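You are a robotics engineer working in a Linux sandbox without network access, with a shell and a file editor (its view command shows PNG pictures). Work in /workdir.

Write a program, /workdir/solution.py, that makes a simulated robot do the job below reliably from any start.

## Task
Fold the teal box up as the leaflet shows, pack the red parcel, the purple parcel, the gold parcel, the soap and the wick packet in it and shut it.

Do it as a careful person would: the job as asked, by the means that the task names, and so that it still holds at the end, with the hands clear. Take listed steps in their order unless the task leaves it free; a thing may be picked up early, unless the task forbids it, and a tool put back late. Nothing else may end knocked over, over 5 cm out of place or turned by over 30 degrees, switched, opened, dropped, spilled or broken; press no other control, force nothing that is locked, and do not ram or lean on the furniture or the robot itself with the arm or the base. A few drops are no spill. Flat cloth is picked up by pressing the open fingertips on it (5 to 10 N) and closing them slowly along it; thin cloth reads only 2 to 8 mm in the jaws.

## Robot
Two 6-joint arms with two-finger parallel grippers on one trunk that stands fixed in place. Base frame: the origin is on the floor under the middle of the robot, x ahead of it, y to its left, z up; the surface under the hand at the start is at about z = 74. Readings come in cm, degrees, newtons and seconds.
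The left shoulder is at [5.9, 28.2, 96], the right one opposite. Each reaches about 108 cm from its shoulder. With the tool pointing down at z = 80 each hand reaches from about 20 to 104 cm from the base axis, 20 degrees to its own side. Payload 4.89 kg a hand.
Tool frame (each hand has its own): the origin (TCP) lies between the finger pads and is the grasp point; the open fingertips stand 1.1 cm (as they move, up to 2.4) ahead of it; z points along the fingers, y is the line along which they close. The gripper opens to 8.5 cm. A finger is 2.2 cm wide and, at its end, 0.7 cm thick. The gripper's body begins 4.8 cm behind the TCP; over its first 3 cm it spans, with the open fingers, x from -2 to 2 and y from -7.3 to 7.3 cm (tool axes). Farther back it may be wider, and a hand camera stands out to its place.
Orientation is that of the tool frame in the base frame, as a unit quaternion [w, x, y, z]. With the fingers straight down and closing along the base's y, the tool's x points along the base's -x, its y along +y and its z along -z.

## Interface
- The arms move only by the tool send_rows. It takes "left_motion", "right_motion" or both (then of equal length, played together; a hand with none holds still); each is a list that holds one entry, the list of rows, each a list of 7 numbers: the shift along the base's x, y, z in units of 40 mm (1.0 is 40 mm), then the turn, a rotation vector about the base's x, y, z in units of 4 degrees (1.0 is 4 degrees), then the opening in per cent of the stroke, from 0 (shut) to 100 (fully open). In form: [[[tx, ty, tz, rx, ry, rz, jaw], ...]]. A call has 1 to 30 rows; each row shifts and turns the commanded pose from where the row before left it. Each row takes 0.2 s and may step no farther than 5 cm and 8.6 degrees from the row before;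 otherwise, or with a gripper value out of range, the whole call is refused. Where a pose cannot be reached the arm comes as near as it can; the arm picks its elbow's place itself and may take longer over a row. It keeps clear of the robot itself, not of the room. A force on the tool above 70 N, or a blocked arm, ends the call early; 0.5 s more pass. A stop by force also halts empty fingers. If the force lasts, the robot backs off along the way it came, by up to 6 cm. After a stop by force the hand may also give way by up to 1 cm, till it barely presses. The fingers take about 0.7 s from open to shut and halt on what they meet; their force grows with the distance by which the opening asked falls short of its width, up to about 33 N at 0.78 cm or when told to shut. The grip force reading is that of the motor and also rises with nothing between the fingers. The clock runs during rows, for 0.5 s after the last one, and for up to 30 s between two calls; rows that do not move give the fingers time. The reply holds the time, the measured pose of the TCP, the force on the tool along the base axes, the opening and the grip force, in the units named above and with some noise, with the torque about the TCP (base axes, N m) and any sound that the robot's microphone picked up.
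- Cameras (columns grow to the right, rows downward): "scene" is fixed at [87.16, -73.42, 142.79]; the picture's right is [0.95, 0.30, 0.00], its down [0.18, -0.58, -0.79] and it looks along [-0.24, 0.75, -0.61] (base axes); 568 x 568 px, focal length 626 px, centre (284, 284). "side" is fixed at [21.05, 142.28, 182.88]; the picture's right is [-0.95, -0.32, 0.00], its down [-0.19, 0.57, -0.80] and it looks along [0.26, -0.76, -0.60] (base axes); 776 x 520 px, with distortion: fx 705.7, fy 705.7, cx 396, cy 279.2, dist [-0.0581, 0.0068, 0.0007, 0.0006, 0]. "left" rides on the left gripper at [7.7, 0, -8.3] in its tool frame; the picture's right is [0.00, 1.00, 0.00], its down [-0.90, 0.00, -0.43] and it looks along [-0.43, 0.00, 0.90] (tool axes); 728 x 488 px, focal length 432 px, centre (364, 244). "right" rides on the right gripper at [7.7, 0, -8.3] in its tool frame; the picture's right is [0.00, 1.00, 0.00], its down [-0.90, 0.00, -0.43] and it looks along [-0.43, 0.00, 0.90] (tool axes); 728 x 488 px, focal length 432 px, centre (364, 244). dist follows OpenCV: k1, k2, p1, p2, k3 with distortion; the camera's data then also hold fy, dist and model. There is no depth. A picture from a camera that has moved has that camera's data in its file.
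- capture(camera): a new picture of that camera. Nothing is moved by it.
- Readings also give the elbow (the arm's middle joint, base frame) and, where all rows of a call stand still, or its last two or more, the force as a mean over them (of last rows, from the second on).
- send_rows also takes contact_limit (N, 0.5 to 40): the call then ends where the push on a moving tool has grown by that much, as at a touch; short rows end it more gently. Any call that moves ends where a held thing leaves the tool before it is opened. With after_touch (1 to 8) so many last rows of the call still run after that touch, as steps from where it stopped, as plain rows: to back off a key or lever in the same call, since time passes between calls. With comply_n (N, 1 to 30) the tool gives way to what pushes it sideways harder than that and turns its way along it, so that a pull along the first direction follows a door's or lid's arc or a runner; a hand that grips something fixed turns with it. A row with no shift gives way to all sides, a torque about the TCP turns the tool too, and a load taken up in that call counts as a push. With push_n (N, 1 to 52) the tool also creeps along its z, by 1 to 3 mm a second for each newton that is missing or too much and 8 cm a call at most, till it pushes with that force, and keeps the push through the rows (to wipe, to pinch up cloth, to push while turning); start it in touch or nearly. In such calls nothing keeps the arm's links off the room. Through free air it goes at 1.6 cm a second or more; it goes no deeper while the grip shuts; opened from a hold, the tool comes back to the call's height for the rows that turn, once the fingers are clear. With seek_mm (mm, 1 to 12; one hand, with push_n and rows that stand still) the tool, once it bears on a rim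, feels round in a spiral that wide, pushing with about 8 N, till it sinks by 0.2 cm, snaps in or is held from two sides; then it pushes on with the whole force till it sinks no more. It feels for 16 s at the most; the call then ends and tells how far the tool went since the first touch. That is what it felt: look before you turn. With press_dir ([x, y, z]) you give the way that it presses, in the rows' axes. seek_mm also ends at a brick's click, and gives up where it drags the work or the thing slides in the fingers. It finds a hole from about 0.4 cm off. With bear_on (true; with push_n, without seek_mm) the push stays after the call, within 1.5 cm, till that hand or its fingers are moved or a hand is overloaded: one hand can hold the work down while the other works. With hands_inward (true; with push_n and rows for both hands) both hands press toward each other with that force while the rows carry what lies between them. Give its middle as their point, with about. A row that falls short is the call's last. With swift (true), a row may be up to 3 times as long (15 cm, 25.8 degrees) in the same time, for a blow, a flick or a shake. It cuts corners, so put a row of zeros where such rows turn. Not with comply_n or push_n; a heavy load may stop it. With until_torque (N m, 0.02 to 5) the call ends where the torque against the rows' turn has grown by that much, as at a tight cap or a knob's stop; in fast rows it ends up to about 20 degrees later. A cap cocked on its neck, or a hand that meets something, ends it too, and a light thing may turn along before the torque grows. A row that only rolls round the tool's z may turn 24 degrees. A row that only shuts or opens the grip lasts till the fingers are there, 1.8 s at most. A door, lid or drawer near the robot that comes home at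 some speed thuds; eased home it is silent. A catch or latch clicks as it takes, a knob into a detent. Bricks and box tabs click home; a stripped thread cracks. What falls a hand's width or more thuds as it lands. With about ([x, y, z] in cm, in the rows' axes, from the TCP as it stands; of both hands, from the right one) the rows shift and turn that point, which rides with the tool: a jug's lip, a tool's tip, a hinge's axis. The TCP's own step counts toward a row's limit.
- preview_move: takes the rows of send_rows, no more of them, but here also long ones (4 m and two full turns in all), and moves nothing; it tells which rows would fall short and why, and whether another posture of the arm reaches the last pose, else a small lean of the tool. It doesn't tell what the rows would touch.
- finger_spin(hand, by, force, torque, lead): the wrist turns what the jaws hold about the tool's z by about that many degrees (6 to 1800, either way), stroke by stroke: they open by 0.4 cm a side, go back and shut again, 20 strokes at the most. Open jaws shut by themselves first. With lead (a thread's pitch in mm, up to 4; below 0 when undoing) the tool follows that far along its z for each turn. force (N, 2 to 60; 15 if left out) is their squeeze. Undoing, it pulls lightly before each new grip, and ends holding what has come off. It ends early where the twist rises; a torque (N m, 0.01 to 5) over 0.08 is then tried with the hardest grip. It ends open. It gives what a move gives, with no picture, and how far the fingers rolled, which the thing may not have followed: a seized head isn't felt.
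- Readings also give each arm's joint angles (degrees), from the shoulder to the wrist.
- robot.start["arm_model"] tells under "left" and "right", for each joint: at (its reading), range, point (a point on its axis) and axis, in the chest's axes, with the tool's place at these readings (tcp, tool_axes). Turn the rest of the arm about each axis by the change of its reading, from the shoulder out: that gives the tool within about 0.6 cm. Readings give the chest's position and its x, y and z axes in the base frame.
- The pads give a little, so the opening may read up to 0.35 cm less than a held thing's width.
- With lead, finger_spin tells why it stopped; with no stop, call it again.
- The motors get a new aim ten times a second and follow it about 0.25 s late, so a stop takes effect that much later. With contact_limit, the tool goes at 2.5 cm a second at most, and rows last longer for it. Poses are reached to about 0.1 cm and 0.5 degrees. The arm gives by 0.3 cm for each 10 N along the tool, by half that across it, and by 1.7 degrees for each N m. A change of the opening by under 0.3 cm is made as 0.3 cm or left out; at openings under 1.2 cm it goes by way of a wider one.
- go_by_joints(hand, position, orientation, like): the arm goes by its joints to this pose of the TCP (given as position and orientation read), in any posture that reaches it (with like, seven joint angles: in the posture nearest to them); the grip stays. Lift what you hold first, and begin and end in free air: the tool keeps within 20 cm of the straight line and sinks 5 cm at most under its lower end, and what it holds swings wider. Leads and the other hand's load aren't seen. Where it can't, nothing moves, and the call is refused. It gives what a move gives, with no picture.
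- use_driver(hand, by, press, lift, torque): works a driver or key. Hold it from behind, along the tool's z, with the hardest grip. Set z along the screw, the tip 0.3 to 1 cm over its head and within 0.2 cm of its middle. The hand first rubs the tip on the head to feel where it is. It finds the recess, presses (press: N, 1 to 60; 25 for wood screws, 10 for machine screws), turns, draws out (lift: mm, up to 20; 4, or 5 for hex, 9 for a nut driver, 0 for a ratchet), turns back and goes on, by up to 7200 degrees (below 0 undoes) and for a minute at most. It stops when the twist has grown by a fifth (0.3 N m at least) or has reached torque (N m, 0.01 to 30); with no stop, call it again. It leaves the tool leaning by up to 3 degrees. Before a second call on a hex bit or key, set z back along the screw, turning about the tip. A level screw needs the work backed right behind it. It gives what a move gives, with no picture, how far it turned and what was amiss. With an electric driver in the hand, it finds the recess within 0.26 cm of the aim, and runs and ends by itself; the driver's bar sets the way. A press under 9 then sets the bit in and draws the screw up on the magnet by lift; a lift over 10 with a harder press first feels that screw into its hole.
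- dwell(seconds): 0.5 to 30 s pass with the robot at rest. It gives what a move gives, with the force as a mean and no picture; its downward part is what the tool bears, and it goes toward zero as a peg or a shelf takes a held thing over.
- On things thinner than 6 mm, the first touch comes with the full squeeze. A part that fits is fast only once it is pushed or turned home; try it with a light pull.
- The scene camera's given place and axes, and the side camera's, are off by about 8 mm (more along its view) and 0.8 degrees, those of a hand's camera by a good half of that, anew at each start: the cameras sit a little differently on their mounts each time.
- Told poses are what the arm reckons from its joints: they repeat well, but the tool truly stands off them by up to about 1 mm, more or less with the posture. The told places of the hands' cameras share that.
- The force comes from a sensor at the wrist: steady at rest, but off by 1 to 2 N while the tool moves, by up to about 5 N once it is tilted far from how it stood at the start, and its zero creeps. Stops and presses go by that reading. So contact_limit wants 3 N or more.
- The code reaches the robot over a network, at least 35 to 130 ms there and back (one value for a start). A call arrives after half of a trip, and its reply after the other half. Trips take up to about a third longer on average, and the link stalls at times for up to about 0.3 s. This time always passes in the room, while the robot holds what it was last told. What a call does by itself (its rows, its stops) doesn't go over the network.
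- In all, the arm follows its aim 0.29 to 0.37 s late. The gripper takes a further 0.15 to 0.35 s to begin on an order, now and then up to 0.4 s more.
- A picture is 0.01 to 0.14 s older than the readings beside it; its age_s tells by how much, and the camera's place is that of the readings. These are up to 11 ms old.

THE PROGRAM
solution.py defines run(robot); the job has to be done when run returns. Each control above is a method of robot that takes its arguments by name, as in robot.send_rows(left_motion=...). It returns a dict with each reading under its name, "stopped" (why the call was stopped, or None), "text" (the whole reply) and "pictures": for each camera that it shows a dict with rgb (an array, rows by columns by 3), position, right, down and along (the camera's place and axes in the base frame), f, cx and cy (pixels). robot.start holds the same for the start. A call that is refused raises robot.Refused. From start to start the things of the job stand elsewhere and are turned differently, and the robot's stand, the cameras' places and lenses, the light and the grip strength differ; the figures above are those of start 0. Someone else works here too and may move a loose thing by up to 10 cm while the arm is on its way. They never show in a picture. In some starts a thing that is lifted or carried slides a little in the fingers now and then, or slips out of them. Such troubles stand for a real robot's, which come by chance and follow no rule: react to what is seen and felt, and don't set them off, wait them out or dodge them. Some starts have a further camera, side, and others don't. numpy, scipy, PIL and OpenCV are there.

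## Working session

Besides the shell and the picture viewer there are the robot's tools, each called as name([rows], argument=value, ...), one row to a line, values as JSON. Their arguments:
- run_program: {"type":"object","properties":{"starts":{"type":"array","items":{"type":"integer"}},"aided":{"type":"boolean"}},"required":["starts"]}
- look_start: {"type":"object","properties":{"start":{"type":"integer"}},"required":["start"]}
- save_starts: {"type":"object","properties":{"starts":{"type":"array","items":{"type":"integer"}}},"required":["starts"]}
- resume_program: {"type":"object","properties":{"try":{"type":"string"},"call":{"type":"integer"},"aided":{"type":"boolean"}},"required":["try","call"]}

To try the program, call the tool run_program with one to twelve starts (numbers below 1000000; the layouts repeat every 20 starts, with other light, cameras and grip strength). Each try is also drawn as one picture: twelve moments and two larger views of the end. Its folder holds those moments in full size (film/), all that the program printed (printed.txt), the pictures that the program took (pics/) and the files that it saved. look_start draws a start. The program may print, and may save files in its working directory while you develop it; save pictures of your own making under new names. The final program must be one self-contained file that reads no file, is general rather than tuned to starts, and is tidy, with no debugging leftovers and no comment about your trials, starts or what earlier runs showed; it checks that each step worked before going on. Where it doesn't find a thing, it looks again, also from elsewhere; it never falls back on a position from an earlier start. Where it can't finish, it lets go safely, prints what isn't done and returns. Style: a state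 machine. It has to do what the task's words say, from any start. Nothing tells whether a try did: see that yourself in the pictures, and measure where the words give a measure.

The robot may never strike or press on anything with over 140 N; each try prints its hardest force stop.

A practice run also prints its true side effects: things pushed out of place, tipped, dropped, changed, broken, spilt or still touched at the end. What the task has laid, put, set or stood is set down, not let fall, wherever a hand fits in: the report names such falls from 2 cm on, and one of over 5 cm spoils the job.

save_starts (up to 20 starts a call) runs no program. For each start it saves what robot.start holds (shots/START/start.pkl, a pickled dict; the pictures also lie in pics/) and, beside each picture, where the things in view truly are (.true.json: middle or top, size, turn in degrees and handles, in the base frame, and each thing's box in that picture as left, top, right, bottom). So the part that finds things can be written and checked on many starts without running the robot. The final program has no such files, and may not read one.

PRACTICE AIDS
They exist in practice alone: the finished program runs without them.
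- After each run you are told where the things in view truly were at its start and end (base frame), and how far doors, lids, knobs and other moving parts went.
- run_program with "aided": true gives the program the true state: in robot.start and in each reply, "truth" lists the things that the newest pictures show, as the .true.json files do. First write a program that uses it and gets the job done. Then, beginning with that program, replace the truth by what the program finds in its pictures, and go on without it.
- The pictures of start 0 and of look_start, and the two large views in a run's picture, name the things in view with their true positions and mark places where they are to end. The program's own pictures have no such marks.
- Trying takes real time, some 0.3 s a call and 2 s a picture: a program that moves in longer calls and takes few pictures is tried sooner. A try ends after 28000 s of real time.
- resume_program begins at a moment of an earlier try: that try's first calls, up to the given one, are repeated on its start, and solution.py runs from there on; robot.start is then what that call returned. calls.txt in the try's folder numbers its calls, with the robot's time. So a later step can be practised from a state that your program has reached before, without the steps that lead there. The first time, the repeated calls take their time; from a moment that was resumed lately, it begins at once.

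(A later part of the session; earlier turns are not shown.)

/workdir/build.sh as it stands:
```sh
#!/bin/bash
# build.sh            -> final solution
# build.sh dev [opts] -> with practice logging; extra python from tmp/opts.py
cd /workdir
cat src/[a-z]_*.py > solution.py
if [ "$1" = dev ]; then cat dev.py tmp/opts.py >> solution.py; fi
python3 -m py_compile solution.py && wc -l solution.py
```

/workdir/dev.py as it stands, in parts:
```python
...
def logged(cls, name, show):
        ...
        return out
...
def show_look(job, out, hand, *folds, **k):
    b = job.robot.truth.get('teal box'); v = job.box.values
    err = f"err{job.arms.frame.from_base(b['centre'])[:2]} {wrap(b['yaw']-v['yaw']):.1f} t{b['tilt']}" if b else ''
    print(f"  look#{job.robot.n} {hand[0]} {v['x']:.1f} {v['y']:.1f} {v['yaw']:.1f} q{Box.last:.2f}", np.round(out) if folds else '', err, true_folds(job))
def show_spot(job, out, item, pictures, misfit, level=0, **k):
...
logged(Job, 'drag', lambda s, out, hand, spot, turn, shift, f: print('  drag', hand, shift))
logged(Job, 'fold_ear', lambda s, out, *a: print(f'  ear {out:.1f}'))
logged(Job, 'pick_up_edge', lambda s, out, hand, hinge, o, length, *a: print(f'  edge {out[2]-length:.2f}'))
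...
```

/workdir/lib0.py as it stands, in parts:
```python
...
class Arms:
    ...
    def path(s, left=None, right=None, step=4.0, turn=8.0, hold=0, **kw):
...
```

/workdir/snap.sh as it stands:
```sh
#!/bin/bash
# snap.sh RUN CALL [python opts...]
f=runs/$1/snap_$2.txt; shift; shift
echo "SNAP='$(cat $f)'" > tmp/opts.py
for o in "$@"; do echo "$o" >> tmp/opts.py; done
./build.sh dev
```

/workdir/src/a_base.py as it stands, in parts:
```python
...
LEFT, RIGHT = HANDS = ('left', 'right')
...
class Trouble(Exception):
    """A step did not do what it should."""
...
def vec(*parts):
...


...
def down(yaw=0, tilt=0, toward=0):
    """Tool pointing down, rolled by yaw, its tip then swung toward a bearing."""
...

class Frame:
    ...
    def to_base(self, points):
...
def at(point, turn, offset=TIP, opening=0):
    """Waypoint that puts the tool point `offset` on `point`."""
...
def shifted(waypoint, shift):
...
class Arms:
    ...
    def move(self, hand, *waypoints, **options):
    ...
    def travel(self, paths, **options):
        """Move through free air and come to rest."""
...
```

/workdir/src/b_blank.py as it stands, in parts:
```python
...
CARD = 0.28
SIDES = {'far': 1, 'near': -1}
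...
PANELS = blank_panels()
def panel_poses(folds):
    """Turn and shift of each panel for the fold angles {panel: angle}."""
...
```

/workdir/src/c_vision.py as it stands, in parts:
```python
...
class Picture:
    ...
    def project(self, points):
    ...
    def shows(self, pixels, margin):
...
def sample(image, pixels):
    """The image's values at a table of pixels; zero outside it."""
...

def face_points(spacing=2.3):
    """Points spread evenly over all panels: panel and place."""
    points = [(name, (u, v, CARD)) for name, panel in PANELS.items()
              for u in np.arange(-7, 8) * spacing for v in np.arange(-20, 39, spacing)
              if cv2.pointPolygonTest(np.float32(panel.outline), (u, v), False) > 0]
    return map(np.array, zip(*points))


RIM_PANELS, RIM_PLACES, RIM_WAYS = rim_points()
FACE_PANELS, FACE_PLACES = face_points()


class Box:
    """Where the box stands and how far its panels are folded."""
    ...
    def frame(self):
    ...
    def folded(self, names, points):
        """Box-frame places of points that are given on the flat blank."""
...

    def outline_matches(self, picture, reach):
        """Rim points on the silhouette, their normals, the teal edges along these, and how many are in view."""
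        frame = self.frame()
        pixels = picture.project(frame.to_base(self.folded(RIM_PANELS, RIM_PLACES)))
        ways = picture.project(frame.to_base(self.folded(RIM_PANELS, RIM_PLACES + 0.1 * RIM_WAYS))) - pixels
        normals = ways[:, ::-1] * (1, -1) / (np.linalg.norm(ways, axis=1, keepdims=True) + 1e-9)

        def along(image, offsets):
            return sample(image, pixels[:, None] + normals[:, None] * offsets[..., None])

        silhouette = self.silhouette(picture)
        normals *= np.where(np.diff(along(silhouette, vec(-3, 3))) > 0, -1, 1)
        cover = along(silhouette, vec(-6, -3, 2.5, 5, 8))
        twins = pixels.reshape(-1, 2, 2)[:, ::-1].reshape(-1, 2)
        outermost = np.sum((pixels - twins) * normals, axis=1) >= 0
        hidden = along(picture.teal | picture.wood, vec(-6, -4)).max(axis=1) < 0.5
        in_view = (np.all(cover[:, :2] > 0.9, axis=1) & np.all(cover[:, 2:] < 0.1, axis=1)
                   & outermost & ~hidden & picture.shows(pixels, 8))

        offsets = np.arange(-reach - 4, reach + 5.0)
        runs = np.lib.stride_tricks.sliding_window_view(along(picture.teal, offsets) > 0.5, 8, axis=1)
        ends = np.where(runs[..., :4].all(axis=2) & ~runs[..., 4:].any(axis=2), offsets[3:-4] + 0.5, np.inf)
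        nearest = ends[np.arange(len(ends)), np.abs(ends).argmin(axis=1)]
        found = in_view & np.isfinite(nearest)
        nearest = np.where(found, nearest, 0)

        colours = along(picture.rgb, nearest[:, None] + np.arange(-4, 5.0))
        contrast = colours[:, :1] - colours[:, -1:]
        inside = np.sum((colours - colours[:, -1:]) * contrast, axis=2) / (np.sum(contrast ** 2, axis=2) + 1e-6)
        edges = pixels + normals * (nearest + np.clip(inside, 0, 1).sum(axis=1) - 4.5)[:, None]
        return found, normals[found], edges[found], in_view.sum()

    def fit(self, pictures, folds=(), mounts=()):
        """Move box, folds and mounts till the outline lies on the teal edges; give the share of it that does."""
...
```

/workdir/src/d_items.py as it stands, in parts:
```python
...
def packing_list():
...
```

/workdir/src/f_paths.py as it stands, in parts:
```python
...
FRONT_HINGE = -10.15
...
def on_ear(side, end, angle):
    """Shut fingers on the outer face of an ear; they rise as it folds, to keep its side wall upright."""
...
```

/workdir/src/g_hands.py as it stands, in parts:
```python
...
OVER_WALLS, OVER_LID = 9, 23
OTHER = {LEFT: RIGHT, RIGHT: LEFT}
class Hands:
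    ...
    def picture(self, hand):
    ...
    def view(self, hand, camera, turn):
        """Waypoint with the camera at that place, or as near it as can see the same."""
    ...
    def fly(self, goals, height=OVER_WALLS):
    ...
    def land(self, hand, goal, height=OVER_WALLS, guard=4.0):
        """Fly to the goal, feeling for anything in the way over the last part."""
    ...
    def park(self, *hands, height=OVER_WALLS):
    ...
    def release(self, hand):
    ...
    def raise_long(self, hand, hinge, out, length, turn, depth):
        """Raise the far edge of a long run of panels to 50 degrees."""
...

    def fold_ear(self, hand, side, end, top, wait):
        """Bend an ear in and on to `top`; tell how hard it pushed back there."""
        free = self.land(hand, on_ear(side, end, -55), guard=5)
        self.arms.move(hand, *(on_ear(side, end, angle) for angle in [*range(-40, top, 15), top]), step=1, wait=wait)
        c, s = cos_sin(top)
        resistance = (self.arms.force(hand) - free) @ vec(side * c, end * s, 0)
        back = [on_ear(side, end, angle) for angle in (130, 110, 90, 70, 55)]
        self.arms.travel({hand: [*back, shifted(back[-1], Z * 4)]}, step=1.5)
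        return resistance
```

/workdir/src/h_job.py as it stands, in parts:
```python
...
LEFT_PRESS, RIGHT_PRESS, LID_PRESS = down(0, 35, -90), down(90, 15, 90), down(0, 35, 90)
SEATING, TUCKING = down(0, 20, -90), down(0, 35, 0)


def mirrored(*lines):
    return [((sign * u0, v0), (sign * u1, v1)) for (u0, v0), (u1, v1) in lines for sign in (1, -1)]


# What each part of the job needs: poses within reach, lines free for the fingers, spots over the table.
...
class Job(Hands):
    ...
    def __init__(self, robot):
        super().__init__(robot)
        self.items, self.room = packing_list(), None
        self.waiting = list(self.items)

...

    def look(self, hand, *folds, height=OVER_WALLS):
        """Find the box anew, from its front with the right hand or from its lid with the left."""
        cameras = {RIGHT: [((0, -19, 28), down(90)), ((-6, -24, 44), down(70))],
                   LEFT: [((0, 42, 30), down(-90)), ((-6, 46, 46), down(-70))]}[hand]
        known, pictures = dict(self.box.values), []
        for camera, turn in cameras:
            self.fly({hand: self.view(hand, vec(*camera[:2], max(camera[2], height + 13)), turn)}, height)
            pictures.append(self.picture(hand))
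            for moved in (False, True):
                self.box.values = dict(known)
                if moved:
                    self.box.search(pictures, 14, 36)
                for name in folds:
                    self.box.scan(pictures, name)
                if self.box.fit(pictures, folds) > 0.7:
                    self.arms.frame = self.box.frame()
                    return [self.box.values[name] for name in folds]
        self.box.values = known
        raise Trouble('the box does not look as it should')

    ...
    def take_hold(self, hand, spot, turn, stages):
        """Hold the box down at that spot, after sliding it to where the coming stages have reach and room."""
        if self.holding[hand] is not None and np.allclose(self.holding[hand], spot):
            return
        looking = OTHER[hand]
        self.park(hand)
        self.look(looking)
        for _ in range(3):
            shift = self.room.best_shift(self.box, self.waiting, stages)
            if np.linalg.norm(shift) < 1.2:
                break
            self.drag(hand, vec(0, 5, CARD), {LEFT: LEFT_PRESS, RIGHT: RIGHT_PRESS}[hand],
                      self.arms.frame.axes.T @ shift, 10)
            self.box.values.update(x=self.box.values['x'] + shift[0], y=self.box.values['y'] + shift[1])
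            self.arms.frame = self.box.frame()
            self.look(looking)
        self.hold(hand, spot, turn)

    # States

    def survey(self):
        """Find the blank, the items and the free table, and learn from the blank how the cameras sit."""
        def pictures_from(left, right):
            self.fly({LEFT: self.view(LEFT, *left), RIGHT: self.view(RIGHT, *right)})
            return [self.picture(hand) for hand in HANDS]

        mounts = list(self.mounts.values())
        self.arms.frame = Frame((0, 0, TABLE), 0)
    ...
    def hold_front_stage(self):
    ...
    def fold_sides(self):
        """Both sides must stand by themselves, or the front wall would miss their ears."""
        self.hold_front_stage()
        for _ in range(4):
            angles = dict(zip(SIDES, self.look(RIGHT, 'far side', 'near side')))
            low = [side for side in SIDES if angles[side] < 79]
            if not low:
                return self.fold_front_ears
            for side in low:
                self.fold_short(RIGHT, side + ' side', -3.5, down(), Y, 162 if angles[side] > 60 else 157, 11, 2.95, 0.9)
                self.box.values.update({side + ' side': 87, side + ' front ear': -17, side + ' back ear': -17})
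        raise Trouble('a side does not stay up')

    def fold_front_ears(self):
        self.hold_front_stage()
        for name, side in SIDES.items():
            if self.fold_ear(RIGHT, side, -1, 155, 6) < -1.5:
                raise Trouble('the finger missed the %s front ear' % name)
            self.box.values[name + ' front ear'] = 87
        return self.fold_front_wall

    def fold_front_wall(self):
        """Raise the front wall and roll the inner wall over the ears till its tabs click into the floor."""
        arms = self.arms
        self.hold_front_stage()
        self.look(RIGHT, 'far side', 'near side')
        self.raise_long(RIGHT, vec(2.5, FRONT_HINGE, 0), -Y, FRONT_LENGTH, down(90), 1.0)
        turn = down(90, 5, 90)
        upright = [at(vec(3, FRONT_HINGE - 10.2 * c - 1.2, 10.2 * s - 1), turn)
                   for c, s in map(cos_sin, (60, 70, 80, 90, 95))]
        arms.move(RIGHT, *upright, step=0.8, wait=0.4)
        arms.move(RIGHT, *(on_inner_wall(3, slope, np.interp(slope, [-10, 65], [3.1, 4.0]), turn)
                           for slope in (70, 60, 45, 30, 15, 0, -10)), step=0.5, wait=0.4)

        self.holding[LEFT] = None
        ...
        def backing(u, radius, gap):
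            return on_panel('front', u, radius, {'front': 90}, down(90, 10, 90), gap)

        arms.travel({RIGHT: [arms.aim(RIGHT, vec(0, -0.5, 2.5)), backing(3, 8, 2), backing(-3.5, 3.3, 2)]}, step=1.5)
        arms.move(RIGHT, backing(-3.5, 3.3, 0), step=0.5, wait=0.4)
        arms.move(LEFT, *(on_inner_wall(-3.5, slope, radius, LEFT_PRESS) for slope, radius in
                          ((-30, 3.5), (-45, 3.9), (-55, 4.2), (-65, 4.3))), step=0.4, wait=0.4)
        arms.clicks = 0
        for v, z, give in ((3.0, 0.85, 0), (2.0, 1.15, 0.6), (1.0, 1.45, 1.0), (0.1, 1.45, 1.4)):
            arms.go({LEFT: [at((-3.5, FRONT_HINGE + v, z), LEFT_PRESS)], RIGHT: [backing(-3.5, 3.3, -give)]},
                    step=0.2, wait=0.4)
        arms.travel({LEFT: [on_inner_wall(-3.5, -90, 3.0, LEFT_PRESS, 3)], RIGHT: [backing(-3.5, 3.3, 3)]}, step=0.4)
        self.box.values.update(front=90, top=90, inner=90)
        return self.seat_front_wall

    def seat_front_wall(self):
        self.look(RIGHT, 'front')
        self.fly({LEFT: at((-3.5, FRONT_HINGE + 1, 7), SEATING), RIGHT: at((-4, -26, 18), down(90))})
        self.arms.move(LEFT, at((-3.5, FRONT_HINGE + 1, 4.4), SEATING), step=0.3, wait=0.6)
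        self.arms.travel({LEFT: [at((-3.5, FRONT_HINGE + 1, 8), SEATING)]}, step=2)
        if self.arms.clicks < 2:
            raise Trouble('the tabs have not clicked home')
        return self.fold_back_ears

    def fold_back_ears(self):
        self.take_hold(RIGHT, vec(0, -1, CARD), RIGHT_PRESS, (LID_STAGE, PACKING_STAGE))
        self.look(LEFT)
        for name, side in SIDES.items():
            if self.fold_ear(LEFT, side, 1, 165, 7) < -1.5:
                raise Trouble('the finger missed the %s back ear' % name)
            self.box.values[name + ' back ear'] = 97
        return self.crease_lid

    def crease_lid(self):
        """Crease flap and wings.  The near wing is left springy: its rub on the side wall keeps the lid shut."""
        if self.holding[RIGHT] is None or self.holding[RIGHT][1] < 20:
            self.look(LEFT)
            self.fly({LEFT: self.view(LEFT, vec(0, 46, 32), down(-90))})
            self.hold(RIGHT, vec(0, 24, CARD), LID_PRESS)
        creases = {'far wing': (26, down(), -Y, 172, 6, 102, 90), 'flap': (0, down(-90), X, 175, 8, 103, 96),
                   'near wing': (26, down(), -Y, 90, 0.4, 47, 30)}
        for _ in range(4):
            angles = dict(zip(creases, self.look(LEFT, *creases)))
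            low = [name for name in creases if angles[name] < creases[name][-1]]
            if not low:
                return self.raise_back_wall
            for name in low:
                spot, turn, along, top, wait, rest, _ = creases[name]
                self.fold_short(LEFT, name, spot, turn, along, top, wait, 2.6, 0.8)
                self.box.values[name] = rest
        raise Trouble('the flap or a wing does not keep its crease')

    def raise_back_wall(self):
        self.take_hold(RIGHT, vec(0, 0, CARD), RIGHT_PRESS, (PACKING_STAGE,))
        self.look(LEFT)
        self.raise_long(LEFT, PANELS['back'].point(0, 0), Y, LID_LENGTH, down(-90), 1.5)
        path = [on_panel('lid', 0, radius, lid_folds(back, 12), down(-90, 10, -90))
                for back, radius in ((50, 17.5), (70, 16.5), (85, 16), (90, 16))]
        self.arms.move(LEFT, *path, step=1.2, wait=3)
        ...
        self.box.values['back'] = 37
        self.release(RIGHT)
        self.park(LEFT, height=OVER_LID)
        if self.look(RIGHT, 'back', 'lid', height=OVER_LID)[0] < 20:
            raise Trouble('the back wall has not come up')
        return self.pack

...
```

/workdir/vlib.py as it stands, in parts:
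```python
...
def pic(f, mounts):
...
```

View /workdir/tmp/s.png

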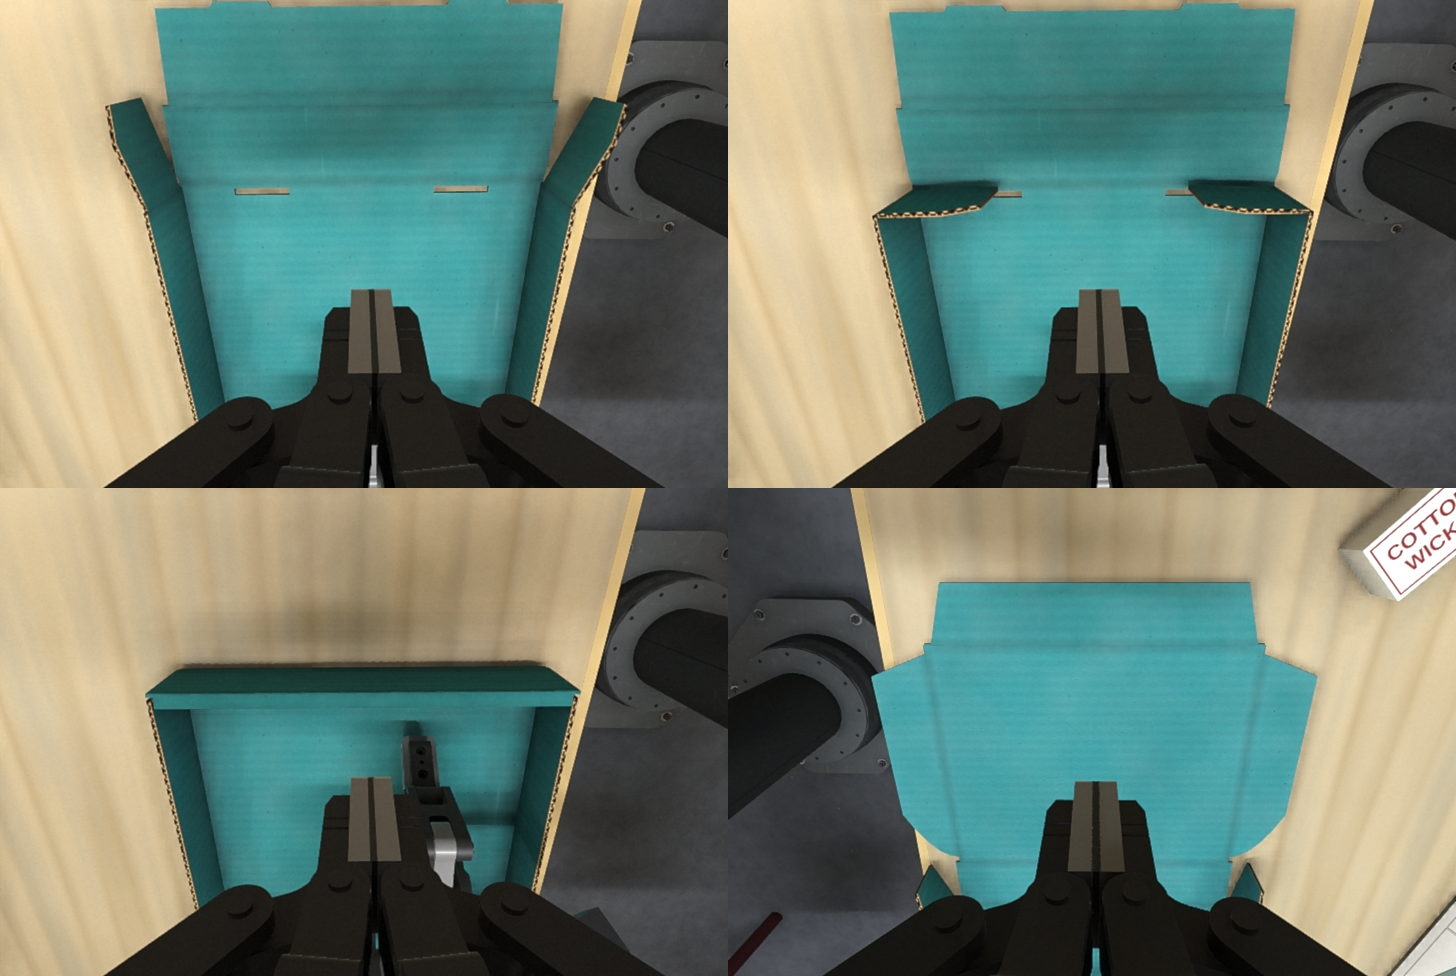

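```bash
cd /workdir && cat vlib.py && python3 - <<'E'
p='src/c_vision.py'; s=open(p).read()
s=s.replace('''def face_points(spacing=2.3):''','''def is_cut(name, place):
    """Whether a rim point lies on a cut edge, which is brown, rather than on a crease."""
    return all(cv2.pointPolygonTest(np.float32(panel.outline), tuple(place[:2]), True) < -0.02
               for other, panel in PANELS.items() if other != name)


def face_points(spacing=2.3):''')
s=s.replace('''FACE_PANELS, FACE_PLACES = face_points()
''','''RIM_CUT = np.array(list(map(is_cut, RIM_PANELS, RIM_PLACES)))
RIM_TWINS = np.arange(len(RIM_PANELS)) ^ 1
FACE_PANELS, FACE_PLACES = face_points()
''')
s=s.replace('''        pixels = picture.project(frame.to_base(self.folded(RIM_PANELS, RIM_PLACES)))
        ways''','''        places = frame.to_base(self.folded(RIM_PANELS, RIM_PLACES))
        pixels = picture.project(places)
        ways''')
s=s.replace('''        twins = pixels.reshape(-1, 2, 2)[:, ::-1].reshape(-1, 2)
        outermost = np.sum((pixels - twins) * normals, axis=1) >= 0
''','''        outermost = np.sum((pixels - pixels[RIM_TWINS]) * normals, axis=1) >= 0
        averted = np.sum((places - places[RIM_TWINS]) * (picture.position - places), axis=1) < 0
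        teal_rim = np.where(RIM_CUT & averted, RIM_TWINS, RIM_TWINS ^ 1)
''')
s=s.replace('''        hidden = along(picture.teal | picture.wood, vec(-6, -4)).max(axis=1) < 0.5
        in_view = (np.all(cover[:, :2] > 0.9, axis=1) & np.all(cover[:, 2:] < 0.1, axis=1)
                   & outermost & ~hidden & picture.shows(pixels, 8))
''','''        pixels = pixels[teal_rim]
        hidden = along(picture.teal | picture.wood, vec(-6, -4)).max(axis=1) < 0.5
        in_view = (np.all(cover[:, :2] > 0.9, axis=1) & np.all(cover[:, 2:] < 0.1, axis=1)
                   & outermost & ~hidden & picture.shows(pixels, 8))
''')
s=s.replace("return found, normals[found], edges[found], in_view.sum()","return teal_rim[found], normals[found], edges[found], in_view.sum()")
s=s.replace('''    def outline_matches(self''','''    def ear_angle(self, picture, name):
        """How far an ear is turned in, from the line that its cut edge draws across the teal; 0 if there is none."""
        start, end = PANELS[name].outline[1:3]
        edge = np.insert(np.linspace(start, end, 16)[4:], 2, CARD / 2, axis=1)

        def contrast(angle):
            turn, shift = panel_poses({**self.values, name: angle})[name]
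            lines = (edge + Z * vec(-0.4, 0, 0.4)[:, None, None]) @ turn.T + shift
            before, on, after = sample(picture.teal, picture.project(self.frame().to_base(lines))).mean(axis=1)
            return min(before, after) - on

        angles = np.arange(50, 126)
        contrasts = np.array(list(map(contrast, angles)))
        return angles[contrasts > 0.8 * contrasts.max()].mean() if contrasts.max() > 0.35 else 0

    def outline_matches(self''')
open(p,'w').write(s)
E
cat > tmp/t1.py <<'E'
import sys; sys.path.insert(0,'/workdir')
from vlib import *
import pickle,zlib,base64,time
d=pickle.loads(zlib.decompress(base64.b64decode(open('runs/035_start41/snap_50.txt').read())))
print(d['box'],d['mounts'])
for f,over,folds in (('056_right',{'far front ear':-17,'near front ear':-17},['far side','near side']),('073_right',{},['far side','near side'])):
    b=Box(0,0); b.values=dict(d['box']); b.values.update({'far back ear':-17,'near back ear':-17},**over)
    p=pic(f'runs/035_start41/pics/{f}.png',d['mounts']); t=time.time()
    q=b.fit([p],folds); print(f,round(q,2),{k:round(v,1) for k,v in b.values.items() if v},time.time()-t)
    print([b.ear_angle(p,s+' front ear') for s in SIDES])
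print(RIM_CUT.mean())
E
python3 tmp/t1.py; ls tmp/*.py
```

```text
import glob, json, cv2, numpy as np, sys
np.set_printoptions(precision=2, suppress=True, linewidth=200)
for f in sorted(glob.glob('/workdir/src/[a-y]_*.py')):
    exec(compile(open(f).read(), f, 'exec'))
from tools import load
from kin import layouts
def pic(f, mounts):
    cam=f[:-4].split('_')[-1]
    return Picture(load(f), mounts.setdefault(cam, np.zeros(6)))
{'x': np.float64(65.25878663496368), 'y': np.float64(-3.3390580331729076), 'yaw': np.float64(1.488442850212033), 'floor': 0.0, 'front': 0.0, 'top': 0.0, 'inner': 0.0, 'back': 0.0, 'lid': 0.0, 'flap': 0.0, 'far side': np.float64(90.64695168937347), 'far front ear': 87, 'far back ear': 0.0, 'far wing': 0.0, 'near side': np.float64(94.78092949002531), 'near front ear': 87, 'near back ear': 0.0, 'near wing': 0.0} {'left': array([-0.21,  0.21,  0.34,  0.33, -0.04, -0.2 ]), 'right': array([-0.29,  0.3 , -0.13,  0.  ,  0.33,  0.73])}
056_right 0.97 {'x': np.float64(65.3), 'y': np.float64(-3.1), 'yaw': np.float64(1.2), 'far side': np.float64(88.1), 'far front ear': np.float64(-13.3), 'far back ear': np.float64(-17.0), 'near side': np.float64(90.5), 'near front ear': np.float64(-21.9), 'near back ear': np.float64(-17.0)} 0.25188541412353516
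[0, 0]
073_right 0.95 {'x': np.float64(65.3), 'y': np.float64(-3.2), 'yaw': np.float64(1.3), 'far side': np.float64(84.1), 'far front ear': np.float64(86.8), 'far back ear': np.float64(-17.0), 'near side': np.float64(86.1), 'near front ear': np.float64(86.9), 'near back ear': np.float64(-17.0)} 0.2429180145263672
[np.float64(86.0), np.float64(87.0)]
0.32558139534883723
tmp/cal.py
tmp/col.py
tmp/crops.py
tmp/dbg.py
tmp/dev_survey.py
tmp/edge.py
tmp/it.py
tmp/it2.py
tmp/lab.py
tmp/lay.py
tmp/opts.py
tmp/orth.py
tmp/reach.py
tmp/room.py
tmp/scale.py
tmp/t1.py
tmp/top.py
```

```bash
cd /workdir && python3 - <<'E'
p='src/g_hands.py'; s=open(p).read()
a=s.index("    def fold_ear(")
s=s[:a]+'''    def fold_ear(self, hand, side, end, top):
        """Bend an ear in and on to `top`, since it springs back."""
        self.land(hand, on_ear(side, end, -55), guard=5)
        self.arms.move(hand, *(on_ear(side, end, angle) for angle in [*range(-40, top, 15), top]), step=1, wait=6.4)
        back = [on_ear(side, end, angle) for angle in (130, 110, 90, 70, 55)]
        self.arms.travel({hand: [*back, shifted(back[-1], Z * 4)]}, step=1.5)
'''
open(p,'w').write(s)
p='src/h_job.py'; s=open(p).read()
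s=s.replace('''    def look(self, hand, *folds, height=OVER_WALLS):
        """Find the box anew, from its front with the right hand or from its lid with the left."""
        cameras = {RIGHT: [((0, -19, 28), down(90)), ((-6, -24, 44), down(70))],
                   LEFT: [((0, 42, 30), down(-90)), ((-6, 46, 46), down(-70))]}[hand]
        known, pictures = dict(self.box.values), []
        for camera, turn in cameras:
            self.fly({hand: self.view(hand, vec(*camera[:2], max(camera[2], height + 13)), turn)}, height)
            pictures.append(self.picture(hand))
''','''    def look(self, view, *folds, height=OVER_WALLS):
        """Find the box anew and measure those folds."""
        hand, cameras = view
        known, pictures = dict(self.box.values), []
        for u, v, z, yaw in cameras:
            self.fly({hand: self.view(hand, vec(u, v, max(z, height + 13)), down(yaw))}, height)
            self.seen = self.picture(hand)
            pictures.append(self.seen)
''')
s=s.replace('''SEATING, TUCKING = down(0, 20, -90), down(0, 35, 0)
''','''SEATING, TUCKING = down(0, 20, -90), down(0, 35, 0)

# Where a hand's camera looks from: a first place and roll, and a second in case that fails.
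FRONT_VIEW = RIGHT, [(0, -19, 28, 90), (-6, -24, 44, 70)]
BACK_VIEW = LEFT, [(0, 23, 28, -90), (-6, 30, 44, -70)]
LID_VIEW = LEFT, [(0, 42, 30, -90), (-6, 46, 46, -70)]
''')
s=s.replace("self.items, self.room = packing_list(), None","self.items, self.room, self.seen = packing_list(), None, None")
s=s.replace("looking = OTHER[hand]","looking = {LEFT: FRONT_VIEW, RIGHT: BACK_VIEW}[hand]")
s=s.replace("self.look(RIGHT","self.look(FRONT_VIEW")
a=s.index("    def fold_front_ears("); b=s.index("    def fold_front_wall(")
s=s[:a]+'''    def fold_front_ears(self):
        self.hold_front_stage()
        self.fold_ears(FRONT_VIEW, 'front', 155, 77)
        return self.fold_front_wall

'''+s[b:]
a=s.index("        self.look(LEFT)\n        for name, side in SIDES"); b=s.index("        return self.crease_lid")
s=s[:a]+"        self.fold_ears(BACK_VIEW, 'back', 165, 90)\n"+s[b:]
s=s.replace('''    # States
''','''    def fold_ears(self, view, end, top, least):
        """Turn in both ears of one end, till they are seen to rest at the least angle."""
        for attempt in range(4):
            self.look(view)
            ears = {side: '%s %s ear' % (side, end) for side in SIDES}
            angles = {side: self.box.ear_angle(self.seen, ear) for side, ear in ears.items()}
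            if min(angles.values()) >= least:
                return
            for side, ear in ears.items():
                if angles[side] < least:
                    self.fold_ear(view[0], SIDES[side], {'front': -1, 'back': 1}[end], top + 3 * attempt)
                    self.box.values[ear] = 90
        raise Trouble('a %s ear does not stay in' % end)

    # States
''')
s=s.replace("""        self.look(FRONT_VIEW, 'far side', 'near side')
        self.raise_long(RIGHT""","""        self.raise_long(RIGHT""")
s=s.replace("self.look(LEFT)\n            self.fly({LEFT: self.view(LEFT, vec(0, 46, 32), down(-90))})\n","self.look(LID_VIEW)\n            self.park(LEFT)\n")
s=s.replace("self.look(LEFT, *creases)","self.look(LID_VIEW, *creases)").replace("self.look(LEFT)","self.look(LID_VIEW)")
s=s.replace("(0.1, 1.45, 1.4)):","(0.35, 1.45, 1.3)):")
s=s.replace("self.arms.move(LEFT, at((-3.5, FRONT_HINGE + 1, 4.4), SEATING), step=0.3, wait=0.6)","self.arms.move(LEFT, at((-3.5, FRONT_HINGE + 1, 4.1), SEATING), step=0.3, wait=2)")
open(p,'w').write(s)
p='dev.py'; s=open(p).read()
s=s.replace("logged(Job, 'fold_ear', lambda s, out, *a: print(f'  ear {out:.1f}'))","logged(Box, 'ear_angle', lambda s, out, *a: out and print(f'  ear {out:.1f}'))")
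s=s.replace("{hand[0]} {v['x']","{hand[0][0]} {v['x']")
open(p,'w').write(s)
E
grep -n "look(" src/h_job.py; cat runs/035_start41/calls.txt | sed -n 48,52p; echo "MAX_FAIL=1" > tmp/opts.py; ./build.sh dev
```

```text
46:    def look(self, view, *folds, height=OVER_WALLS):
95:        self.look(looking)
104:            self.look(looking)
110:            self.look(view)
152:            angles = dict(zip(SIDES, self.look(FRONT_VIEW, 'far side', 'near side')))
199:        self.look(FRONT_VIEW, 'front')
215:            self.look(LID_VIEW)
221:            angles = dict(zip(creases, self.look(LID_VIEW, *creases)))
233:        self.look(LID_VIEW)
243:        if self.look(FRONT_VIEW, 'back', 'lid', height=OVER_LID)[0] < 20:
322:        self.look(FRONT_VIEW, 'back', 'lid', height=OVER_LID)
349:        lid, = self.look(FRONT_VIEW, 'lid', height=OVER_LID)
48 142.3 s send_rows
49 148.5 s send_rows
50 151.9 s send_rows
51 155.9 s send_rows
52 156.0 s capture
1304 solution.py
```

run_program(starts=[41], aided=true)

```text
start 41: the program ran to its end; ended at 469 s after 163 calls; force stops 0; side effects: none; picture: runs/036_start41/film.png
truly, at the start (base frame, cm): teal box middle [65.1, -3.3, 74.1], turned 1.0 degrees; red parcel middle [58.5, -38.3, 75.7], turned -74.0 degrees; teal box inside top [65.1, -3.1, 74.3], turned 1.0 degrees; purple parcel middle [76.4, -32.8, 75.7], turned -113.0 degrees; gold parcel middle [68.7, 54.3, 75.7], turned -157.0 degrees; soap middle [87.5, -40.4, 75.5], turned 32.0 degrees; wick packet middle [83.3, 38.5, 75.5], turned 47.0 degrees; teal box left front ear middle [50.8, -16.4, 74.1], turned to 0.0 degrees (shut 90.0, open 0.0); teal box lid flap middle [64.2, 33.1, 74.1], turned to 0.0 degrees (shut 90.0, open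 0.0); teal box lid middle [64.5, 21.5, 74.1], turned to 0.0 degrees (shut 90.0, open 0.0); teal box right lid wing middle [78.1, 22.1, 74.1], turned to 0.0 degrees (shut 90.0, open 0.0); teal box wall top middle [65.5, -18.7, 74.1], turned to -0.0 degrees (shut 90.0, open 0.0); teal box inner wall middle [65.5, -21.4, 74.1], turned to 0.0 degrees (shut 90.0, open 0.0); teal box front wall middle [65.4, -15.9, 74.1], turned to -0.0 degrees (shut 90.0, open 0.0); teal box left side middle [50.5, -3.6, 74.1], turned to 0.0 degrees (shut 90.0, open 0.0); teal box back wall middle [64.8, 9.4, 74.1], turned to -0.0 degrees (shut 90.0, open 0.0)
truly, at the end (base frame, cm): teal box middle [64.9, -3.4, 74.1], turned 0.0 degrees; red parcel middle [58.5, -38.3, 75.7], turned -74.0 degrees; teal box inside top [64.9, -3.3, 74.3], turned 0.0 degrees; purple parcel middle [76.4, -32.8, 75.7], turned -113.0 degrees; gold parcel middle [68.7, 54.3, 75.7], turned -157.0 degrees; soap middle [87.5, -40.4, 75.5], turned 32.0 degrees; wick packet middle [83.3, 38.5, 75.5], turned 47.0 degrees; teal box lid flap middle [64.8, 25.0, 89.4], turned to 102.9 degrees (shut 90.0, open 0.0); teal box wall top middle [64.9, -13.3, 79.1], turned to 81.8 degrees (shut 90.0, open 0.0); teal box inner wall middle [64.9, -12.9, 76.7], turned to 97.2 degrees (shut 90.0, open 0.0); teal box front wall middle [64.9, -13.6, 76.6], turned to 89.5 degrees (shut 90.0, open 0.0); teal box right front ear middle [74.2, -13.2, 76.7], turned to 89.6 degrees (shut 90.0, open 0.0); teal box left front ear middle [55.7, -13.3, 76.6], turned to 89.6 degrees (shut 90.0, open 0.0); teal box left lid wing middle [51.6, 18.1, 83.8], turned to 40.1 degrees (shut 90.0, open 0.0); teal box lid middle [64.8, 18.6, 82.5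], turned to -0.5 degrees (shut 90.0, open 0.0); teal box right side middle [77.1, -3.4, 76.6], turned to 88.8 degrees (shut 90.0, open 0.0)
truly, parts that move: teal box left front ear turns from 90 (shut) to 0 (open) degrees: 0 at the start, -46 to 151.2 on the way, 89.6 at the end; teal box lid flap turns from 90 (shut) to 0 (open) degrees: 0 at the start, 0 to 172 on the way, 102.9 at the end; teal box lid turns from 90 (shut) to 0 (open) degrees: 0 at the start, -0.5 to 13.7 on the way, -0.5 at the end; teal box right lid wing turns from 90 (shut) to 0 (open) degrees: 0 at the start, 0 to 168.6 on the way, 99.8 at the end; teal box wall top turns from 90 (shut) to 0 (open) degrees: -0 at the start, -0 to 97.6 on the way, 81.8 at the end; teal box inner wall turns from 90 (shut) to 0 (open) degrees: 0 at the start, 0 to 108.6 on the way, 97.2 at the end; teal box front wall turns from 90 (shut) to 0 (open) degrees: -0 at the start, -0 to 91.3 on the way, 89.5 at the end; teal box left side turns from 90 (shut) to 0 (open) degrees: 0 at the start, 0 to 151 on the way, 90 at the end
== survey #0 t0
== fold_sides #9 t12
  look#12 r 65.0 -3.2 1.3 q1.00  err[ 0.07 -0.12] -0.3 t0 
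  press left [-6.45  2.23 19.94]
  look#18 r 65.0 -3.2 1.3 q0.99 [1. 1.] err[ 0.05 -0.1 ] -0.3 t0 
  edge -0.05
  edge -0.02
  look#40 r 65.2 -3.1 1.2 q0.99 [88. 91.] err[ 0.1  -0.08] -0.2 t0 fside=87 nside=90 ffear=-13 nfear=-24 fbear=-13 nbear=-24
== fold_front_ears #40 t107
  look#42 r 65.2 -3.1 1.2 q1.00  err[ 0.12 -0.09] -0.2 t0 fside=87 nside=90 ffear=-13 nfear=-24 fbear=-13 nbear=-24
  look#54 r 65.2 -3.2 1.2 q0.90  err[0.01 0.01] -0.2 t0 fside=83 nside=85 ffear=88 nfear=89 fbear=-13 nbear=-24
  ear 88.5
  ear 90.0
== fold_front_wall #54 t159
  edge -0.08
== seat_front_wall #73 t211
  look#75 r 65.1 -3.2 1.3 q0.99 [90.] err[ 0.06 -0.04] -0.3 t0 fside=89 nside=90 front=90 top=77 inner=102 ffear=90 nfear=90 nbear=-24
    #77 ['heard: click, click']
== fold_back_ears #78 t222
  look#81 l 65.2 -3.1 1.4 q0.99  err[ 0.03 -0.06] -0.4 t0 fside=89 nside=90 top=82 fbear=-13 nbear=-24
  press right [-6.12 -1.35 21.67]
  look#87 l 65.2 -3.2 1.4 q0.99  err[ 0.04 -0.03] -0.4 t0 fside=89 nside=90 front=90 top=82 inner=97 ffear=90 nfear=90 fbear=-13
  look#99 l 65.2 -3.2 1.4 q0.96  err[-0.01 -0.03] -0.4 t0 fside=89 nside=90 front=90 top=82 inner=97 ffear=90 nfear=90 nbear=97
  ear 97.5
  ear 97.5
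== crease_lid #99 t296
  look#101 l 65.3 -3.2 1.5 q0.99  err[-0.07 -0.03] -0.5 t0 fside=89 nside=90 front=90 top=82 inner=97 ffear=90 nfear=90 nbear=97
  press right [-5.15 -2.52 19.35]
  look#109 l 65.3 -3.2 1.4 q0.99 [-0. -2.  1.] err[-0.06  0.  ] -0.4 t0 fside=89 nside=90 fbear=96 nbear=97
  edge -0.18
  edge -0.08
  edge -0.23
  look#138 l 65.0 -3.2 0.3 q0.98 [101. 104.  42.] err[-0.   -0.07] -0.3 t0 fside=89 nside=90 fwing=100 nwing=40 flap=103 fbear=96 nbear=97
== raise_back_wall #138 t405
  look#142 l 64.8 -3.3 0.5 q0.96  err[ 0.01 -0.09] 0.5 t0 fside=89 nside=90 fwing=100 nwing=40 flap=103 fbear=96 nbear=97
  press right [-6.37 -1.94 20.83]
  look#148 l 64.8 -3.3 0.6 q0.97  err[-0.05 -0.09] 0.4 t0 fside=89 nside=90 front=90 top=82 inner=97 ffear=90 nfear=90 nbear=97
  edge -0.08
  look#161 r 64.9 -3.5 0.1 q0.92 [1. 0.] err[0.03 0.1 ] -0.1 t0 fside=89 nwing=40 flap=103 front=90 top=82 inner=97 ffear=90 nfear=90
!! #161 the back wall has not come up
    fside=89 nwing=40 flap=103 front=90 top=82 inner=97 ffear=90 nfear=90
Not done, from "raise_back_wall" on: the back wall has not come up
END t468 fside=89 nwing=40 flap=103 front=90 top=82 inner=97 ffear=90 nfear=90
```

```bash
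cd /workdir && ls runs/036_start41/pics | grep png | tail -3; ls runs/036_start41/snap*; python3 -c "
from PIL import Image; import glob
fs=sorted(glob.glob('runs/036_start41/pics/*.png'))[-4:]
im=Image.new('RGB',(1456,1056))
for i,f in enumerate(fs): im.paste(Image.open(f).convert('RGB'),((i%2)*728,(i//2)*488))
im.resize((1092,792)).save('tmp/s.png')"
```

```text
199_right.png
200_scene.png
201_scene.png
runs/036_start41/snap_138.txt
runs/036_start41/snap_40.txt
runs/036_start41/snap_54.txt
runs/036_start41/snap_73.txt
runs/036_start41/snap_78.txt
runs/036_start41/snap_9.txt
runs/036_start41/snap_99.txt
```

View /workdir/tmp/s.png

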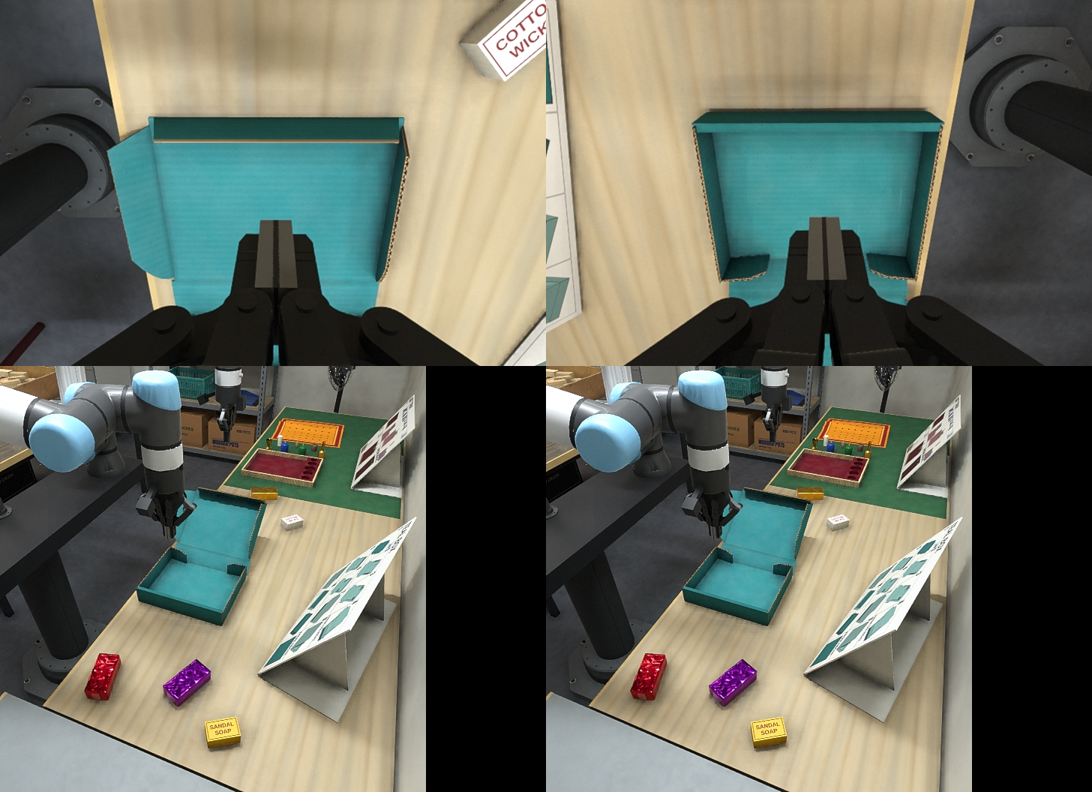

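```bash
cd /workdir && python3 - <<'E'
p='src/h_job.py'; s=open(p).read()
s=s.replace("""        self.release(RIGHT)
        self.park(LEFT, height=OVER_LID)
        if self.look(FRONT_VIEW, 'back', 'lid', height=OVER_LID)[0] < 20:""","""        if self.look(LID_VIEW, 'back', height=OVER_LID)[0] < 20:""")
s=s.replace("self.look(FRONT_VIEW, 'back', 'lid', height=OVER_LID)","self.look(FRONT_VIEW, height=OVER_LID)")
open(p,'w').write(s)
E
./snap.sh 036_start41 138 MAX_FAIL=1
```

```text
1303 solution.py
```

resume_program(try="036_start41", call=138, aided=true)

```text
start 41: the program ran to its end; ended at 673 s after 110 calls; force stops 0; side effects: none; picture: runs/037_start41/film.png
truly, at the start (base frame, cm): teal box middle [65.1, -3.3, 74.1], turned 1.0 degrees; red parcel middle [58.5, -38.3, 75.7], turned -74.0 degrees; teal box inside top [65.1, -3.1, 74.3], turned 1.0 degrees; purple parcel middle [76.4, -32.8, 75.7], turned -113.0 degrees; gold parcel middle [68.7, 54.3, 75.7], turned -157.0 degrees; soap middle [87.5, -40.4, 75.5], turned 32.0 degrees; wick packet middle [83.3, 38.5, 75.5], turned 47.0 degrees; teal box left front ear middle [50.8, -16.4, 74.1], turned to 0.0 degrees (shut 90.0, open 0.0); teal box lid flap middle [64.2, 33.1, 74.1], turned to 0.0 degrees (shut 90.0, open 0.0); teal box lid middle [64.5, 21.5, 74.1], turned to 0.0 degrees (shut 90.0, open 0.0); teal box right lid wing middle [78.1, 22.1, 74.1], turned to 0.0 degrees (shut 90.0, open 0.0); teal box wall top middle [65.5, -18.7, 74.1], turned to -0.0 degrees (shut 90.0, open 0.0); teal box inner wall middle [65.5, -21.4, 74.1], turned to 0.0 degrees (shut 90.0, open 0.0); teal box front wall middle [65.4, -15.9, 74.1], turned to -0.0 degrees (shut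 90.0, open 0.0); teal box left side middle [50.5, -3.6, 74.1], turned to 0.0 degrees (shut 90.0, open 0.0); teal box back wall middle [64.8, 9.4, 74.1], turned to -0.0 degrees (shut 90.0, open 0.0)
truly, at the end (base frame, cm): teal box middle [64.7, -4.6, 74.1], turned -1.0 degrees; red parcel middle [71.7, -6.8, 76.0], turned -91.0 degrees; teal box inside top [64.7, -4.4, 74.3], turned -1.0 degrees; purple parcel middle [64.7, -6.9, 76.0], turned -91.0 degrees; gold parcel middle [57.6, -6.7, 76.0], turned -91.0 degrees; soap middle [69.3, 1.4, 75.8], turned -1.0 degrees; wick packet middle [60.2, 1.4, 75.8], turned -1.0 degrees; teal box wall top middle [64.4, -14.4, 79.1], turned to 81.9 degrees (shut 90.0, open 0.0); teal box inner wall middle [64.4, -14.0, 76.7], turned to 97.2 degrees (shut 90.0, open 0.0); teal box lid flap middle [64.5, -13.3, 76.7], turned to 102.7 degrees (shut 90.0, open 0.0); teal box front wall middle [64.4, -14.7, 76.6], turned to 89.5 degrees (shut 90.0, open 0.0); teal box lid middle [64.7, -4.1, 78.8], turned to 90.5 degrees (shut 90.0, open 0.0); teal box right front ear middle [73.7, -14.6, 76.6], turned to 89.6 degrees (shut 90.0, open 0.0); teal box left front ear middle [55.2, -14.2, 76.6], turned to 89.6 degrees (shut 90.0, open 0.0); teal box right lid wing middle [76.0, -4.7, 76.9], turned to 99.6 degrees (shut 90.0, open 0.0); teal box left lid wing middle [52.9, -4.1, 76.9], turned to 87.8 degrees (shut 90.0, open 0.0)
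truly, parts that move: teal box left front ear turns from 90 (shut) to 0 (open) degrees: 0 at the start, -46 to 151.2 on the way, 89.6 at the end; teal box lid flap turns from 90 (shut) to 0 (open) degrees: 0 at the start, 0 to 172 on the way, 102.7 at the end; teal box lid turns from 90 (shut) to 0 (open) degrees: 0 at the start, -0.6 to 90.5 on the way, 90.5 at the end; teal box right lid wing turns from 90 (shut) to 0 (open) degrees: 0 at the start, 0 to 168.6 on the way, 99.6 at the end; teal box wall top turns from 90 (shut) to 0 (open) degrees: -0 at the start, -0 to 97.6 on the way, 81.9 at the end; teal box inner wall turns from 90 (shut) to 0 (open) degrees: 0 at the start, 0 to 108.6 on the way, 97.2 at the end; teal box front wall turns from 90 (shut) to 0 (open) degrees: -0 at the start, -0 to 91.3 on the way, 89.5 at the end; teal box left side turns from 90 (shut) to 0 (open) degrees: 0 at the start, 0 to 151 on the way, 89.4 at the end
0.06
  look#160 l 64.8 -3.5 0.3 q0.95 [36.] err[0.06 0.12] -0.3 t0 fside=89 nside=90 flap=103 back=36 front=90 top=82 inner=97 ffear=90 nfear=90
== pack #160 t464
  spot#164 red  True [ -6.59 -34.84] -74 err[0.05 0.09] 0 z75.7
  spot#166 red  True [ -6.58 -34.84] -74 err[0.04 0.1 ] 0 z75.7
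  grip 4.86 5.5
    #171 stopped in row 2 (right hand): the force on the tool changed by as much as was asked; the commanded pose now lies on the row's line, as far along as the tool got
  spot#174 red  True [ 6.95 -2.15] 90 err[-0.01  0.03] 0 z76.0
== pack #174 t495
  spot#177 purp True [ 11.41 -29.25] 66 err[-0.02 -0.09] 0 z75.7
  spot#179 purp True [ 11.45 -29.2 ] 66 err[-0.06 -0.15] 0 z75.7
  grip 4.86 4.6
    #184 stopped in row 2 (right hand): the force on the tool changed by as much as was asked; the commanded pose now lies on the row's line, as far along as the tool got
  spot#187 purp True [-0.01 -2.27] -90 err[ 0.06 -0.01] 1 z76.0
== pack #187 t522
  spot#190 gold True [ 4.19 57.71] 23 err[0.   0.08] 0 z75.7
  spot#192 gold True [ 4.2  57.69] 23 err[-0.01  0.11] 0 z75.7
  grip 4.83 6.6
    #197 stopped in row 2 (left hand): the force on the tool changed by as much as was asked; the commanded pose now lies on the row's line, as far along as the tool got
  spot#200 gold True [-6.96 -2.28] 90 err[-0.1   0.15] 0 z76.0
== pack #200 t549
  spot#203 soap True [ 22.48 -37.02] 31 err[-0.03  0.01] 0 z75.5
  spot#205 soap True [ 22.53 -37.11] 31 err[-0.08  0.1 ] 0 z75.5
  grip 6.46 17.3
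    #210 stopped in row 2 (right hand): the force on the tool changed by as much as was asked; the commanded pose now lies on the row's line, as far along as the tool got
  spot#213 soap True [4.5  5.77] 0 err[-0.01  0.23] 0 z75.8
== pack #213 t576
  spot#216 wick True [18.68 41.89] 47 err[0.02 0.03] -0 z75.5
  spot#218 wick True [18.7  41.83] 47 err[-0.    0.09] -1 z75.5
  grip 6.43 6.0
    #223 stopped in row 2 (left hand): the force on the tool changed by as much as was asked; the commanded pose now lies on the row's line, as far along as the tool got
  spot#226 wick True [-4.6   5.87] 0 err[ 0.1  -0.02] -0 z75.8
== shut_lid #226 t603
  look#229 r 64.8 -3.4 0.1 q0.99  err[ 0.01 -0.  ] -0.1 t0 nside=90 nwing=40 flap=103 front=90 top=82 inner=97 ffear=90 nfear=90
  look#247 r 64.6 -4.5 -1.4 q0.86 [90.] err[ 0.09 -0.06] 0.4 t0 fwing=100 nwing=88 flap=103 lid=90 front=90 top=82 inner=97 ffear=90 nfear=90
END t672 fwing=100 nwing=88 flap=103 lid=90 front=90 top=82 inner=97 ffear=90 nfear=90
```

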